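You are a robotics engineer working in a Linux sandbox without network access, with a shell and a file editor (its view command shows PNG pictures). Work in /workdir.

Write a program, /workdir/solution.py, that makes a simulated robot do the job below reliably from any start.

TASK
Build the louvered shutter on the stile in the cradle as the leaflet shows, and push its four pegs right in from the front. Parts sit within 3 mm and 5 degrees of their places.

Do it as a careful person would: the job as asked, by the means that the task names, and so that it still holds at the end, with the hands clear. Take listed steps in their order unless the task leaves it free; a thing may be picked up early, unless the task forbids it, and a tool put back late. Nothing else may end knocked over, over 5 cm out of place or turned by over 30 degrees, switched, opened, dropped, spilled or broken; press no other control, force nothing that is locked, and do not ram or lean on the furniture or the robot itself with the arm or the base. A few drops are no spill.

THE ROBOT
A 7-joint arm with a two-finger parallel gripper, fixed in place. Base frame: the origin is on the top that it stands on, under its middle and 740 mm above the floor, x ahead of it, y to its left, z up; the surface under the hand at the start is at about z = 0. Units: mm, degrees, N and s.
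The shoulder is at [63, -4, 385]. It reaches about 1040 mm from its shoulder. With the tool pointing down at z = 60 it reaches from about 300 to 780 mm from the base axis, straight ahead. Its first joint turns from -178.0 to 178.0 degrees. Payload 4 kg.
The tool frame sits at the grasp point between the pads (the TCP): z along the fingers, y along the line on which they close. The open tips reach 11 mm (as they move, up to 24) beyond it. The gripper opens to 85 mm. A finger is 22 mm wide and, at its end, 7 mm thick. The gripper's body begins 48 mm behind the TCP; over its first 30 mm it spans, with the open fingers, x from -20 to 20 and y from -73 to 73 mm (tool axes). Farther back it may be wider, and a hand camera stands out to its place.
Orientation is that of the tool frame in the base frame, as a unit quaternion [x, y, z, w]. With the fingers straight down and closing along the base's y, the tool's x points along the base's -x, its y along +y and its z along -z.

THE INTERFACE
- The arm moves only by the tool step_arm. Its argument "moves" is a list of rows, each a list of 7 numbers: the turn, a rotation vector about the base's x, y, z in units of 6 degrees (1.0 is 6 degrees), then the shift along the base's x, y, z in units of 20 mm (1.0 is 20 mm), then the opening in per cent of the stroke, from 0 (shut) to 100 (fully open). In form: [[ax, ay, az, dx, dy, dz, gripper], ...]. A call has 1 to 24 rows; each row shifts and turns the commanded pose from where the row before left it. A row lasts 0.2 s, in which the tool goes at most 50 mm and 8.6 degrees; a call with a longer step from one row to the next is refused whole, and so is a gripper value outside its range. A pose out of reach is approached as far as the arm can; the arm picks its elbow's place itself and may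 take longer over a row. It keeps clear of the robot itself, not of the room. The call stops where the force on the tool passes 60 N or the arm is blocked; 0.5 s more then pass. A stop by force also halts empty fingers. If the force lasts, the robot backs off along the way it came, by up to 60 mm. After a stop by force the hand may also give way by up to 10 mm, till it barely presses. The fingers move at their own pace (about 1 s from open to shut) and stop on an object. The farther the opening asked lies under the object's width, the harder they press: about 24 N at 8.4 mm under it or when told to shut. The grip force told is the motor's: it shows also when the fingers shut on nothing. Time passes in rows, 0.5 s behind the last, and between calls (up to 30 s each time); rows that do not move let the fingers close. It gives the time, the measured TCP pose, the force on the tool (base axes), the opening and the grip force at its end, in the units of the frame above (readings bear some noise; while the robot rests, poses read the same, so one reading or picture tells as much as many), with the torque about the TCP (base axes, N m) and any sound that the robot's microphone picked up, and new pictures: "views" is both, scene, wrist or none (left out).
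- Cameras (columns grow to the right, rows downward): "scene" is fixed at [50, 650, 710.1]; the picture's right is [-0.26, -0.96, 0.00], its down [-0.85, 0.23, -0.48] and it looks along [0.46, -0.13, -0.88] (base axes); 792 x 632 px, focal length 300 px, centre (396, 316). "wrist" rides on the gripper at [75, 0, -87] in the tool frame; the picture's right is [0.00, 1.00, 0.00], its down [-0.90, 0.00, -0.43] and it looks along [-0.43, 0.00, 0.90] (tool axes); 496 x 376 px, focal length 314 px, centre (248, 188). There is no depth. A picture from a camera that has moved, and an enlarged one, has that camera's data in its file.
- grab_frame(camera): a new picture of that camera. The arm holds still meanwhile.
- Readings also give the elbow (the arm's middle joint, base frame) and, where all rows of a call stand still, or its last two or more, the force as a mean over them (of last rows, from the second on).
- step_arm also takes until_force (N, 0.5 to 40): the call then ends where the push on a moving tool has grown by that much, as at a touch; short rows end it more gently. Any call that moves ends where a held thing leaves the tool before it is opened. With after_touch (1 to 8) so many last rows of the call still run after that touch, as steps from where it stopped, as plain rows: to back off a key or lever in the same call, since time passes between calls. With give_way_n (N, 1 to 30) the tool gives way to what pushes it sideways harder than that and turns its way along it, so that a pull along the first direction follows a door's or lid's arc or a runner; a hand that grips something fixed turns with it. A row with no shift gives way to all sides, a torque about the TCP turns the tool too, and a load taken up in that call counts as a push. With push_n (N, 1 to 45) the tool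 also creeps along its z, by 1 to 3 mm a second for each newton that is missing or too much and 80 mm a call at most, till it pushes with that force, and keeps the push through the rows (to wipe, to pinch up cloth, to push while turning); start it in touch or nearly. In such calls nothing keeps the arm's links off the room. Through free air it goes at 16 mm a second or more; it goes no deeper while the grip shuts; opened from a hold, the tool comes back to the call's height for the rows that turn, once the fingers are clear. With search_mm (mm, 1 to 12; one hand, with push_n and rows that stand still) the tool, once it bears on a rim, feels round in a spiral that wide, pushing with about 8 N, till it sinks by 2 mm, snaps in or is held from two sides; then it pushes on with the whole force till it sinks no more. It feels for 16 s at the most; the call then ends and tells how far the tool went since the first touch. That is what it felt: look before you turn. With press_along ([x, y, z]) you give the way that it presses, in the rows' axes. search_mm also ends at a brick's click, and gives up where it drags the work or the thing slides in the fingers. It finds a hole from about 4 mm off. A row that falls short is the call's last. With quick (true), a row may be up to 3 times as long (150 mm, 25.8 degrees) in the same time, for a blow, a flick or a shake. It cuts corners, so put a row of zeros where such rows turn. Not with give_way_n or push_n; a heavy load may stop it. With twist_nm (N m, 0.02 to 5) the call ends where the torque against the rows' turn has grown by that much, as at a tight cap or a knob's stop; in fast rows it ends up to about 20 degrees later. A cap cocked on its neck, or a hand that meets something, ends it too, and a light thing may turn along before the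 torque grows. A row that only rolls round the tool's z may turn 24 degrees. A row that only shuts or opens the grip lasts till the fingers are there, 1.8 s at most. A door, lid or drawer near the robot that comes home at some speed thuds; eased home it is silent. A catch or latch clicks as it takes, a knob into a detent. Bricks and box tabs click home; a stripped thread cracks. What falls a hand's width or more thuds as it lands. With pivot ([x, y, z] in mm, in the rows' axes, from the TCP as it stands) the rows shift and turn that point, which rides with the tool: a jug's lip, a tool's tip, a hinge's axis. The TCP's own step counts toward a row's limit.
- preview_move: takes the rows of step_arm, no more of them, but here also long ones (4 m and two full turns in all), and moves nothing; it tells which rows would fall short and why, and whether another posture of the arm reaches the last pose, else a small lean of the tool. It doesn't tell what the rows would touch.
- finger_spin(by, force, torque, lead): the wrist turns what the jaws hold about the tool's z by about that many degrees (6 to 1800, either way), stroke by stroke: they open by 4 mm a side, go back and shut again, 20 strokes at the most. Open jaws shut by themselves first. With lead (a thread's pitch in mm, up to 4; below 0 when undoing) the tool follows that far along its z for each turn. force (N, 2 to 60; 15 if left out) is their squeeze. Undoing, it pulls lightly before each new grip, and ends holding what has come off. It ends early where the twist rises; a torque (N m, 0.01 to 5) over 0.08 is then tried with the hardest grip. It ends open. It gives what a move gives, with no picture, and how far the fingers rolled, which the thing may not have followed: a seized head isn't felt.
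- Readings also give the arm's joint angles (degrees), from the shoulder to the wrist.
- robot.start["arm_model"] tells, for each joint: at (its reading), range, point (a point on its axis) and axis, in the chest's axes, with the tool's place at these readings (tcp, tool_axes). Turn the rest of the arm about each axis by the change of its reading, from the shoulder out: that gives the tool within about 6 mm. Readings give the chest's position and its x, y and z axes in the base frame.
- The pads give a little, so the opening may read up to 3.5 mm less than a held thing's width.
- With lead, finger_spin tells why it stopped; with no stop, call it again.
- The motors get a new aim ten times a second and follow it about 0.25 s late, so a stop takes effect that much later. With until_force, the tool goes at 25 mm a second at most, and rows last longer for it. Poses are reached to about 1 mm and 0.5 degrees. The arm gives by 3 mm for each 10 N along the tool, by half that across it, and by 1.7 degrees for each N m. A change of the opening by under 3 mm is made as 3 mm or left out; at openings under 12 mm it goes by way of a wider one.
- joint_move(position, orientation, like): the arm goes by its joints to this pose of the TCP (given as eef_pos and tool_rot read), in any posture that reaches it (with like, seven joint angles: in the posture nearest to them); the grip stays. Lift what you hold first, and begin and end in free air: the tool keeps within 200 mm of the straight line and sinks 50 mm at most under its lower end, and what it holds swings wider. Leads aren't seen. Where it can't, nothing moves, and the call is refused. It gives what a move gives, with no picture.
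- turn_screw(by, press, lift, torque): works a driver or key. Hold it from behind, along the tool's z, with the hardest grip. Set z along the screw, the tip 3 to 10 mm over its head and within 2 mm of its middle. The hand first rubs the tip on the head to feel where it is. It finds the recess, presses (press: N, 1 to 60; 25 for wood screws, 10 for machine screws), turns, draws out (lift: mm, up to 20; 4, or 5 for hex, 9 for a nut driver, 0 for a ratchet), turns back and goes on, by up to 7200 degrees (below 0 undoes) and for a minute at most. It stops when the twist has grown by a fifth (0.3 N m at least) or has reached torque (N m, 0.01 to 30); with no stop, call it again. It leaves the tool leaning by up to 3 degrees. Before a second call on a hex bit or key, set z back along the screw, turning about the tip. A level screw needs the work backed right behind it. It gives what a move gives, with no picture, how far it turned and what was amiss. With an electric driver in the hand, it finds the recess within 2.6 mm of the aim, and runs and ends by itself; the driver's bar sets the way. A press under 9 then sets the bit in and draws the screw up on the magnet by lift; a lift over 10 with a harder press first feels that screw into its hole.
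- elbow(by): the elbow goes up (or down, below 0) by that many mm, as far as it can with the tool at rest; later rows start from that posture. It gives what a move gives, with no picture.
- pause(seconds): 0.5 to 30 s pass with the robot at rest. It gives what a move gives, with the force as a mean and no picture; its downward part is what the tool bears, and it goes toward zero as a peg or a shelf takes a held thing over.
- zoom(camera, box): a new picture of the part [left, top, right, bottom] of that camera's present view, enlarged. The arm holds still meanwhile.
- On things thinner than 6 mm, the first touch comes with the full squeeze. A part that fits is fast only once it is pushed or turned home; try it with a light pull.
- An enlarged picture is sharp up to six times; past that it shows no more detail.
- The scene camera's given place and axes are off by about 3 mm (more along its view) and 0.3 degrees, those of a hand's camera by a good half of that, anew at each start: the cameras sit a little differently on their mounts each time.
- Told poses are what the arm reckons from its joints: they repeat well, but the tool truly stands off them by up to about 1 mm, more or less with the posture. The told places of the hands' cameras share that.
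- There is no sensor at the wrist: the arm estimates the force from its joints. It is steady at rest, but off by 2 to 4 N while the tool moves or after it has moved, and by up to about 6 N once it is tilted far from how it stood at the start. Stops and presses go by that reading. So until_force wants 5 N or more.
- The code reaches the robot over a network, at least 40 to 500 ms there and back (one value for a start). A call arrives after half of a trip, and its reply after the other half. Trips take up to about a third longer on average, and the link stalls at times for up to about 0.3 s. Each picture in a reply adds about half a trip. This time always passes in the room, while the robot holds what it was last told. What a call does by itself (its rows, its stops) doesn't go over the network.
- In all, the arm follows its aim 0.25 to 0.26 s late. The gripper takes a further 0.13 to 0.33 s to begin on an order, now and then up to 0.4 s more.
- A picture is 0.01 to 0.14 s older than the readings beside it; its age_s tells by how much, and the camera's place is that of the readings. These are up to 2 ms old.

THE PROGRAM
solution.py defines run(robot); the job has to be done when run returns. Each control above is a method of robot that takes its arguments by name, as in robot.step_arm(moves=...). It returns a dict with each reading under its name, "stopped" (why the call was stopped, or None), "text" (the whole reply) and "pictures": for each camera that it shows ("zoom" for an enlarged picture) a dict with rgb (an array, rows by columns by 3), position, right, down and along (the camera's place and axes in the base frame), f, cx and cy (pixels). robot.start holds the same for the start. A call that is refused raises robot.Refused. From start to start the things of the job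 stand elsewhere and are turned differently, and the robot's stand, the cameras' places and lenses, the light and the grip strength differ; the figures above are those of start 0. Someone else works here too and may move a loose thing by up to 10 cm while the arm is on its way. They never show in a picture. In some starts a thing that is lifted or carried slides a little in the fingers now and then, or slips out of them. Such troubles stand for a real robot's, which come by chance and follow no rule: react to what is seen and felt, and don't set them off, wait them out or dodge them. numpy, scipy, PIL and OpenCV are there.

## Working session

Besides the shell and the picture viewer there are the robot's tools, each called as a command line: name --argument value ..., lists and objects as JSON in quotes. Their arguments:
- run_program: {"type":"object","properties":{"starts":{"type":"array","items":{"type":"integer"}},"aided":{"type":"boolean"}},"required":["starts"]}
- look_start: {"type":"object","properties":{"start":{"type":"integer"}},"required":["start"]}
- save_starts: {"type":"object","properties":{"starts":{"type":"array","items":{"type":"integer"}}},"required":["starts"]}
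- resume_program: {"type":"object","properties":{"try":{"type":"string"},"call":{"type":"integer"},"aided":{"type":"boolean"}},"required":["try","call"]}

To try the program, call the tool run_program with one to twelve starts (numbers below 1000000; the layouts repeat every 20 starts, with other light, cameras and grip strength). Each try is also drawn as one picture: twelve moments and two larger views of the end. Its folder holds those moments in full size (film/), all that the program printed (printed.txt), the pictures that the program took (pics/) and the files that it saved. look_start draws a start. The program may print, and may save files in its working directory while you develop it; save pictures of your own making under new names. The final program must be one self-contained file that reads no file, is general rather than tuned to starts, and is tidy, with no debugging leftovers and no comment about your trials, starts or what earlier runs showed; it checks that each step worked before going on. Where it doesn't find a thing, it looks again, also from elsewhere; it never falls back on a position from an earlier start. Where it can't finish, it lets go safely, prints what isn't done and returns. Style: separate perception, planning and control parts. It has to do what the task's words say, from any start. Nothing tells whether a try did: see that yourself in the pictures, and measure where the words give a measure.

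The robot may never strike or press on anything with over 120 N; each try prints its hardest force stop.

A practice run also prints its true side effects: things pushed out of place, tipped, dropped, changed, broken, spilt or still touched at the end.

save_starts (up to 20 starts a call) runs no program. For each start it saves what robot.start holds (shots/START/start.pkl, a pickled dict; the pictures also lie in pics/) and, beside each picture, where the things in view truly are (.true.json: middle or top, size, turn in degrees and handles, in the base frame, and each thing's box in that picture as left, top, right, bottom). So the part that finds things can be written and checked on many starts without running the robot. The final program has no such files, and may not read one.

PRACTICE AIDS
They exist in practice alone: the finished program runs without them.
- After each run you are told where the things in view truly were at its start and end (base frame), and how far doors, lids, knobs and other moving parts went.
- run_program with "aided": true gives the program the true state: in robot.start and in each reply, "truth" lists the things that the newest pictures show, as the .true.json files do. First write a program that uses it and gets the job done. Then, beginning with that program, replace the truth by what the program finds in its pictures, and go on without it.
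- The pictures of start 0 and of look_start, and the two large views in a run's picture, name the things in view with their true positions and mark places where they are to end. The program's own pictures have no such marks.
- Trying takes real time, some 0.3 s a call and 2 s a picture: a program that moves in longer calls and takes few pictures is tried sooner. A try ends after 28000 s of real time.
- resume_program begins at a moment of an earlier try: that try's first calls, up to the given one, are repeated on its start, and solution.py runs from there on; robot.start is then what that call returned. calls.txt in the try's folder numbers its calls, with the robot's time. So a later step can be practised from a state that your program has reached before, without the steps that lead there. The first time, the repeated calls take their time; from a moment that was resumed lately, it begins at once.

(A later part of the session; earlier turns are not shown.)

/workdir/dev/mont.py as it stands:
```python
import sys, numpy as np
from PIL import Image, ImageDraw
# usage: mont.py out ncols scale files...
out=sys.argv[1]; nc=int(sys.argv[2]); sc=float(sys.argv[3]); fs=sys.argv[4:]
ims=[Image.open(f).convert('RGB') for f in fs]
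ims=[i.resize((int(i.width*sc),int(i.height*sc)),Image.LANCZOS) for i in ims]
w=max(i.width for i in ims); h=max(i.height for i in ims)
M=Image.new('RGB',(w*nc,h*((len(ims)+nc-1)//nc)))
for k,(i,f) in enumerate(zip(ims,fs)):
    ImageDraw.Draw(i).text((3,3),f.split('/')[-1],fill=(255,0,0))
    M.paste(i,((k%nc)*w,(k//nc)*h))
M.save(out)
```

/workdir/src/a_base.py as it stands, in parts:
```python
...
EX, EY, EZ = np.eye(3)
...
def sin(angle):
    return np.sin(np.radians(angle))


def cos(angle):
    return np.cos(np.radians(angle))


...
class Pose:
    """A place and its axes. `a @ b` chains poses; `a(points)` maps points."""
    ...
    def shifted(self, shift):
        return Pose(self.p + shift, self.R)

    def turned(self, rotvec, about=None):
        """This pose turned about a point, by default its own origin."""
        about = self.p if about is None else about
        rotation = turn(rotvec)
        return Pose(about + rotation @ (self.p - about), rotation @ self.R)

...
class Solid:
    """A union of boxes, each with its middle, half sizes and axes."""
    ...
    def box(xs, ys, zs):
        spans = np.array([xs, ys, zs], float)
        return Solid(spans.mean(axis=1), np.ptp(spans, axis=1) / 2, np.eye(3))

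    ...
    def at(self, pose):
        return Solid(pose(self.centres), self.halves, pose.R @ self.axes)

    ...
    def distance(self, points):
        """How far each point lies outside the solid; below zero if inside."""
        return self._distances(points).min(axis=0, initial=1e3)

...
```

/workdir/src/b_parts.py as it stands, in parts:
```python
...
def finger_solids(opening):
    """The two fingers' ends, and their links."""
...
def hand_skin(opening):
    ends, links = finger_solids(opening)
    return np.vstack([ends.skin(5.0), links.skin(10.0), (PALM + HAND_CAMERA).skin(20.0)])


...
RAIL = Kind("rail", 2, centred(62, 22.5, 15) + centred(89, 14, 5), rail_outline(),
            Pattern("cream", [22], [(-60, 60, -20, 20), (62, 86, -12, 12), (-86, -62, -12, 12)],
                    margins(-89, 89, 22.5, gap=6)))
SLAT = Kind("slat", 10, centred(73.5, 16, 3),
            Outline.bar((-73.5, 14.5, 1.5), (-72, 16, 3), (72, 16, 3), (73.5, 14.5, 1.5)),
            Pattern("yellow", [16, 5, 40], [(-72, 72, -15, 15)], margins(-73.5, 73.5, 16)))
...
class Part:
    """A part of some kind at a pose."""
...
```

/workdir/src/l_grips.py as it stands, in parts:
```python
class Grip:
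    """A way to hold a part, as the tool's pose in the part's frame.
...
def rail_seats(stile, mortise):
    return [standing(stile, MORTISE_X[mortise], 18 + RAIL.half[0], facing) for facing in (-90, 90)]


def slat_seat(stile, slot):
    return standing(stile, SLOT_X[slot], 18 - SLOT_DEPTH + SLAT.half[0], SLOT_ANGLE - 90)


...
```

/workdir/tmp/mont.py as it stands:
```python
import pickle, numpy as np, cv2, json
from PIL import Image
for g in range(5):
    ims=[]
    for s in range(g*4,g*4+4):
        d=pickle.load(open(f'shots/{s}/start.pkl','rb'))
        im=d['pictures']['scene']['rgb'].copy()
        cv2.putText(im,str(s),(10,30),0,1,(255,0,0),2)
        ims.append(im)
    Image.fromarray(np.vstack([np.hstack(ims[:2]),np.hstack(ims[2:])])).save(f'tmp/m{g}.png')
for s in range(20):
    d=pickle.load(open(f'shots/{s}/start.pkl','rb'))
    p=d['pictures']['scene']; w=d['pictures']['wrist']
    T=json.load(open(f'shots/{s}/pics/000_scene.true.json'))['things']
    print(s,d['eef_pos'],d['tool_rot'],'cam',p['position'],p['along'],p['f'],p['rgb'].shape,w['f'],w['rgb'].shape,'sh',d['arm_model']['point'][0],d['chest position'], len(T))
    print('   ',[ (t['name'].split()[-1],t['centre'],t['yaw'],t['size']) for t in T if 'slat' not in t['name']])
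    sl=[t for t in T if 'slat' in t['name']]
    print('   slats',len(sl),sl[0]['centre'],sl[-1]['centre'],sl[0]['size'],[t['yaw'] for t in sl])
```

```bash
cd /workdir; cat > tmp/t.py <<'E'
__name__='x'
exec(open('/workdir/dev/feas.py').read())
st=Pose([400,0,36]); 
rails=[Part(RAIL,rail_seats(st,m)[0]) for m in (0,1)]
for slot in (0,8,9):
    obs=sum([p.solid for p in rails],Solid()); nb=Part(SLAT,slat_seat(st,max(slot-1,0))).solid if slot else Solid()
    res=[]
    sk=np.vstack([hand_skin(o) for o in (32,37)]); sk=sk[sk[:,2]>-60]
    for lam in (45,55,65,75):
     for d in (22,13,9):
      for h in (9,5,2,0,-3,-6):
        g=Grip(SLAT,-73.5+d,lam,h+3-11*(cos(lam)+sin(lam)))
        for short in (0,5,8):
          for tw in ((0,) if short==0 else (0,-3,3) if short==8 else (0,-1.5,1.5)):
            for tn in ((0,) if short==0 else (0,-2,2)):
                seat=slat_seat(st,slot); mouth=seat([73.5-12,0,0])
                P=seat.shifted(EZ*short).turned(tw*seat.z+tn*seat.y,mouth)@g.pose
                D=obs.distance(P(sk))
                res.append((round(D.min(),1),round(nb.distance(P(sk)).min(),1),lam,d,h,short,tw,tn,*sk[D.argmin()].round()))
    print(slot)
    for lam in (45,55,65,75):
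      for short in (0,5,8):
        r=sorted([x for x in res if x[5]==short and x[2]==lam and x[1]>-3],reverse=True)
        print('  ',[tuple(map(float,x)) for x in r[:1]], [tuple(map(float,x)) for x in r if x[3]==13][:1])
E
python3 tmp/t.py; python3 dev/mont.py tmp/m.png 3 1.2 runs/01[012]_start*/film/0[3-9]*.png 2>/dev/null; ls runs; ls runs/01[01]*/
```

```text
0
   [(-1.1, 1000.0, 45.0, 9.0, 9.0, 0.0, 0.0, 0.0, -7.0, 23.0, 24.0)] [(-2.9, 1000.0, 45.0, 13.0, 9.0, 0.0, 0.0, 0.0, -7.0, 26.0, 23.0)]
   [(4.0, 1000.0, 45.0, 9.0, 9.0, 5.0, -1.5, 2.0, -2.0, 26.0, 23.0)] [(1.8, 1000.0, 45.0, 13.0, 9.0, 5.0, -1.5, 2.0, -7.0, 26.0, 23.0)]
   [(8.1, 1000.0, 45.0, 9.0, 9.0, 8.0, -3.0, 2.0, -2.0, 26.0, 23.0)] [(6.1, 1000.0, 45.0, 13.0, 9.0, 8.0, -3.0, 2.0, -2.0, 26.0, 23.0)]
   [(-2.4, 1000.0, 55.0, 9.0, 9.0, 0.0, 0.0, 0.0, -7.0, 26.0, 23.0)] [(-4.3, 1000.0, 55.0, 13.0, 9.0, 0.0, 0.0, 0.0, -11.0, 26.0, 23.0)]
   [(3.5, 1000.0, 55.0, 9.0, 9.0, 5.0, -1.5, 2.0, -7.0, 26.0, 23.0)] [(1.5, 1000.0, 55.0, 13.0, 9.0, 5.0, -1.5, 2.0, -11.0, 26.0, 23.0)]
   [(7.8, 1000.0, 55.0, 9.0, 9.0, 8.0, -3.0, 2.0, -2.0, 26.0, 23.0)] [(5.2, 1000.0, 55.0, 13.0, 9.0, 8.0, -3.0, 2.0, -7.0, 26.0, 23.0)]
   [(-3.1, 1000.0, 65.0, 9.0, 9.0, 0.0, 0.0, 0.0, -11.0, 23.0, 24.0)] [(-4.8, 1000.0, 65.0, 13.0, 9.0, 0.0, 0.0, 0.0, -11.0, 26.0, 23.0)]
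   [(2.6, 1000.0, 65.0, 9.0, 9.0, 5.0, -1.5, 2.0, -7.0, 26.0, 23.0)] [(0.1, 1000.0, 65.0, 13.0, 9.0, 5.0, -1.5, 2.0, -11.0, 26.0, 23.0)]
   [(6.9, 1000.0, 65.0, 9.0, 9.0, 8.0, -3.0, 2.0, -7.0, 26.0, 23.0)] [(3.8, 1000.0, 65.0, 13.0, 9.0, 8.0, -3.0, 2.0, -11.0, 26.0, 23.0)]
   [(-3.9, 1000.0, 75.0, 22.0, 9.0, 0.0, 0.0, 0.0, -11.0, 26.0, 23.0)] [(-3.9, 1000.0, 75.0, 13.0, 9.0, 0.0, 0.0, 0.0, -11.0, 26.0, 23.0)]
   [(0.9, 1000.0, 75.0, 9.0, 9.0, 5.0, -1.5, 2.0, -11.0, 26.0, 23.0)] [(0.6, 1000.0, 75.0, 13.0, 9.0, 5.0, -1.5, 2.0, -11.0, 26.0, 23.0)]
   [(5.4, 1000.0, 75.0, 9.0, 9.0, 8.0, -3.0, 2.0, -11.0, 26.0, 23.0)] [(3.4, 1000.0, 75.0, 13.0, 9.0, 8.0, -3.0, 2.0, -11.0, 26.0, 23.0)]
8
   [(-2.3, -1.9, 45.0, 9.0, 0.0, 0.0, 0.0, 0.0, 7.0, -49.0, -27.0)] [(-3.5, 7.1, 45.0, 13.0, 9.0, 0.0, 0.0, 0.0, 5.0, -50.0, -18.0)]
   [(1.3, -2.8, 45.0, 9.0, -6.0, 5.0, 1.5, -2.0, 17.0, -50.0, -29.0)] [(0.7, 11.5, 45.0, 13.0, 9.0, 5.0, 1.5, 2.0, 5.0, -50.0, -18.0)]
   [(6.1, -2.9, 45.0, 9.0, -6.0, 8.0, 3.0, -2.0, 17.0, -50.0, -29.0)] [(4.5, -2.8, 45.0, 13.0, -6.0, 8.0, 3.0, -2.0, 17.0, -50.0, -29.0)]
   [(-0.7, -2.3, 55.0, 9.0, -6.0, 0.0, 0.0, 0.0, 17.0, -50.0, -29.0)] [(-2.2, -2.3, 55.0, 13.0, -6.0, 0.0, 0.0, 0.0, 17.0, -50.0, -29.0)]
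   [(7.5, -2.7, 55.0, 9.0, -6.0, 5.0, 1.5, -2.0, 17.0, -50.0, -29.0)] [(4.3, -2.9, 55.0, 13.0, -6.0, 5.0, 1.5, -2.0, 17.0, -50.0, -29.0)]
   [(12.9, -2.4, 55.0, 9.0, -6.0, 8.0, 3.0, -2.0, 17.0, -50.0, -29.0)] [(8.6, -2.9, 55.0, 13.0, -3.0, 8.0, 3.0, -2.0, 17.0, -50.0, -29.0)]
   [(4.9, -2.2, 65.0, 9.0, -3.0, 0.0, 0.0, 0.0, 17.0, -48.0, -28.0)] [(0.9, -2.2, 65.0, 13.0, -3.0, 0.0, 0.0, 0.0, 17.0, -48.0, -28.0)]
   [(13.0, -2.9, 65.0, 9.0, -6.0, 5.0, 0.0, -2.0, 17.0, -48.0, -28.0)] [(11.4, -2.9, 65.0, 13.0, -6.0, 5.0, 1.5, -2.0, 17.0, -50.0, -29.0)]
   [(18.0, -2.9, 65.0, 9.0, -6.0, 8.0, 3.0, -2.0, 14.0, -50.0, -18.0)] [(14.0, -2.9, 65.0, 13.0, -3.0, 8.0, 3.0, -2.0, 14.0, -50.0, -18.0)]
   [(12.5, -2.7, 75.0, 9.0, -6.0, 0.0, 0.0, 0.0, 17.0, -48.0, -28.0)] [(9.6, -2.7, 75.0, 13.0, -6.0, 0.0, 0.0, 0.0, 17.0, -48.0, -28.0)]
   [(20.2, -2.4, 75.0, 9.0, -6.0, 5.0, 1.5, -2.0, 14.0, -50.0, -18.0)] [(19.0, -2.9, 75.0, 13.0, -6.0, 5.0, 1.5, -2.0, 14.0, -50.0, -18.0)]
   [(23.3, -2.3, 75.0, 9.0, -6.0, 8.0, 3.0, -2.0, 14.0, -50.0, -18.0)] [(21.4, -2.4, 75.0, 13.0, -6.0, 8.0, 3.0, -2.0, 14.0, -50.0, -18.0)]
9
   [(-4.9, -1.8, 45.0, 9.0, -3.0, 0.0, 0.0, 0.0, 2.0, -28.0, -17.0)] [(-4.9, -1.9, 45.0, 13.0, -6.0, 0.0, 0.0, 0.0, 7.0, -34.0, -22.0)]
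   [(-3.4, -2.9, 45.0, 9.0, -6.0, 5.0, 0.0, -2.0, 14.0, -32.0, -17.0)] [(-4.0, -2.9, 45.0, 13.0, -6.0, 5.0, 1.5, 2.0, -0.0, -30.0, -13.0)]
   [(-2.7, -1.8, 45.0, 9.0, 2.0, 8.0, 3.0, -2.0, 7.0, -32.0, -12.0)] [(-3.4, -2.8, 45.0, 13.0, -6.0, 8.0, 3.0, -2.0, 14.0, -34.0, -18.0)]
   [(-4.5, -2.3, 55.0, 13.0, -6.0, 0.0, 0.0, 0.0, 11.0, -26.0, 9.0)] [(-4.5, -2.3, 55.0, 13.0, -6.0, 0.0, 0.0, 0.0, 11.0, -26.0, 9.0)]
   [(-1.9, -2.9, 55.0, 9.0, -3.0, 5.0, 1.5, -2.0, 14.0, -32.0, -17.0)] [(-3.5, -2.3, 55.0, 13.0, -6.0, 5.0, 1.5, 0.0, 14.0, -34.0, -18.0)]
   [(1.7, -2.4, 55.0, 9.0, -6.0, 8.0, 3.0, -2.0, 14.0, -32.0, -17.0)] [(-1.7, -2.7, 55.0, 13.0, 0.0, 8.0, 3.0, -2.0, 14.0, -39.0, -17.0)]
   [(-4.1, -2.2, 65.0, 9.0, -3.0, 0.0, 0.0, 0.0, 11.0, -26.0, 18.0)] [(-5.6, -2.2, 65.0, 13.0, -3.0, 0.0, 0.0, 0.0, 11.0, -26.0, 14.0)]
   [(1.2, -2.9, 65.0, 9.0, -6.0, 5.0, 0.0, -2.0, 11.0, -23.0, 14.0)] [(-0.8, -2.9, 65.0, 13.0, -6.0, 5.0, 1.5, -2.0, 14.0, -32.0, -17.0)]
   [(5.2, -2.9, 65.0, 9.0, -6.0, 8.0, 3.0, -2.0, 11.0, -26.0, 18.0)] [(1.4, -2.9, 65.0, 13.0, -3.0, 8.0, 3.0, -2.0, 7.0, -31.0, 16.0)]
   [(-2.9, -2.7, 75.0, 9.0, -6.0, 0.0, 0.0, 0.0, 11.0, -26.0, 18.0)] [(-3.9, -2.7, 75.0, 13.0, -6.0, 0.0, 0.0, 0.0, 11.0, -26.0, 14.0)]
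   [(1.4, -2.4, 75.0, 9.0, -6.0, 5.0, 1.5, -2.0, 11.0, -26.0, 18.0)] [(0.7, -2.9, 75.0, 13.0, -6.0, 5.0, 1.5, -2.0, 11.0, -26.0, 14.0)]
   [(4.7, -2.3, 75.0, 9.0, -6.0, 8.0, 3.0, -2.0, 11.0, -26.0, 23.0)] [(3.4, -2.4, 75.0, 13.0, -6.0, 8.0, 3.0, -2.0, 7.0, -32.0, 18.0)]
002_start1
003_start8
004_start0
005_start8
006_start16
007_start16
008_start7
009_start0
010_start7
011_start1
011_start12
011_start17
011_start19
011_start3
011_start9
012_start0
012_start1
012_start10
012_start7
013_start7
013_start8
014_start0
014_start1
014_start10
014_start2
014_start3
014_start4
014_start5
014_start6
014_start9
015_start11
015_start12
015_start13
015_start14
015_start15
015_start16
015_start17
015_start18
015_start19
runs/010_start7/:
a0.png
a1.png
a2.png
b0.png
b1.png
b2.png
c0.png
c1.png
c2.png
calls.txt
film
film.png
h0.png
h1.png
h2.png
hf0.png
hf1.png
hf2.png
pics
printed.txt
scene.png
solution.py
top.pkl
top.png

runs/011_start1/:
calls.txt
film
film.png
g0.pkl
g0.png
g1.pkl
g1.png
pics
printed.txt
solution.py

runs/011_start12/:
calls.txt
film
film.png
g0.pkl
g0.png
g1.pkl
g1.png
pics
printed.txt
solution.py

runs/011_start17/:
calls.txt
film
film.png
g0.pkl
g0.png
g1.pkl
g1.png
pics
printed.txt
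solution.py

runs/011_start19/:
calls.txt
film
film.png
g0.pkl
g0.png
g1.pkl
g1.png
pics
printed.txt
solution.py

runs/011_start3/:
calls.txt
film
film.png
g0.pkl
g0.png
g1.pkl
g1.png
pics
printed.txt
solution.py

runs/011_start9/:
calls.txt
film
film.png
g0.pkl
g0.png
g1.pkl
g1.png
pics
printed.txt
solution.py
```

```bash
cd /workdir; cat > tmp/t.py <<'E'
__name__='x'
exec(open('/workdir/dev/feas.py').read())
st=Pose([400,0,36]); 
rails=[Part(RAIL,rail_seats(st,m)[0]) for m in (0,1)]
def skin(o):
    e,l=finger_solids(o); return np.vstack([e.skin(2.0),l.skin(3.0)])
sk=np.vstack([skin(o) for o in (32,37)]); sk=sk[sk[:,2]>-45]
for slot in (0,8,9):
    obs=sum([p.solid for p in rails],Solid()); 
    nb=Solid.box((-73.5,73.5),(-16,16),(-30,3)).at(slat_seat(st,max(slot-1,0))) if slot else Solid()
    print(slot)
    for lam in (65,):
      for d in (6,3,0,-2):
        line=''
        for short in (0,3,5,7):
          res=[]
          for h in (6,4,2,0,-2,-4):
            g=Grip(SLAT,-73.5+d,lam,h+3-11*(cos(lam)+sin(lam)))
            P=slat_seat(st,slot).shifted(EZ*short)@g.pose
            res.append((obs.distance(P(sk)).min(),nb.distance(P(sk)).min(),h))
          r=max(res,key=lambda x:min(x[0],x[1]+2))
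          line+=' | short %d: rail %.1f nb %.1f h %d'%(short,r[0],min(r[1],99),r[2])
        print('  lam',lam,'d',d,line)
E
python3 tmp/t.py
```

```text
0
  lam 65 d 6  | short 0: rail -2.4 nb 99.0 h 6 | short 3: rail -0.6 nb 99.0 h 6 | short 5: rail 0.6 nb 99.0 h 6 | short 7: rail 2.2 nb 99.0 h 6
  lam 65 d 3  | short 0: rail -0.6 nb 99.0 h 6 | short 3: rail 1.5 nb 99.0 h 6 | short 5: rail 3.0 nb 99.0 h 6 | short 7: rail 3.3 nb 99.0 h 6
  lam 65 d 0  | short 0: rail 1.5 nb 99.0 h 6 | short 3: rail 3.3 nb 99.0 h 6 | short 5: rail 3.3 nb 99.0 h 6 | short 7: rail 3.3 nb 99.0 h 6
  lam 65 d -2  | short 0: rail 3.0 nb 99.0 h 6 | short 3: rail 3.3 nb 99.0 h 6 | short 5: rail 3.3 nb 99.0 h 6 | short 7: rail 3.3 nb 99.0 h 6
8
  lam 65 d 6  | short 0: rail 2.7 nb -1.0 h 0 | short 3: rail 2.9 nb 1.0 h 2 | short 5: rail 4.4 nb 3.0 h 4 | short 7: rail 6.3 nb 5.0 h 6
  lam 65 d 3  | short 0: rail 2.9 nb 1.0 h 2 | short 3: rail 5.3 nb 5.0 h 6 | short 5: rail 7.3 nb 5.0 h 6 | short 7: rail 9.3 nb 5.0 h 6
  lam 65 d 0  | short 0: rail 5.3 nb 5.0 h 6 | short 3: rail 8.3 nb 5.0 h 6 | short 5: rail 10.3 nb 5.0 h 6 | short 7: rail 12.3 nb 5.3 h 6
  lam 65 d -2  | short 0: rail 7.3 nb 5.0 h 6 | short 3: rail 10.3 nb 5.0 h 6 | short 5: rail 12.3 nb 5.3 h 6 | short 7: rail 13.5 nb 6.2 h 6
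9
  lam 65 d 6  | short 0: rail -3.7 nb -5.0 h -4 | short 3: rail -2.6 nb -5.0 h -4 | short 5: rail -2.3 nb -5.0 h -4 | short 7: rail -2.3 nb -3.0 h -2
  lam 65 d 3  | short 0: rail -2.6 nb -5.0 h -4 | short 3: rail -1.6 nb -5.0 h -4 | short 5: rail -1.3 nb -3.3 h -4 | short 7: rail -1.0 nb -2.2 h -4
  lam 65 d 0  | short 0: rail -1.6 nb -5.0 h -4 | short 3: rail -1.0 nb -3.2 h -4 | short 5: rail -0.5 nb -1.4 h -4 | short 7: rail 0.1 nb -0.0 h -4
  lam 65 d -2  | short 0: rail -1.3 nb -3.3 h -4 | short 3: rail -0.5 nb -1.4 h -4 | short 5: rail 0.1 nb -0.0 h -4 | short 7: rail 0.4 nb 1.2 h -4
```

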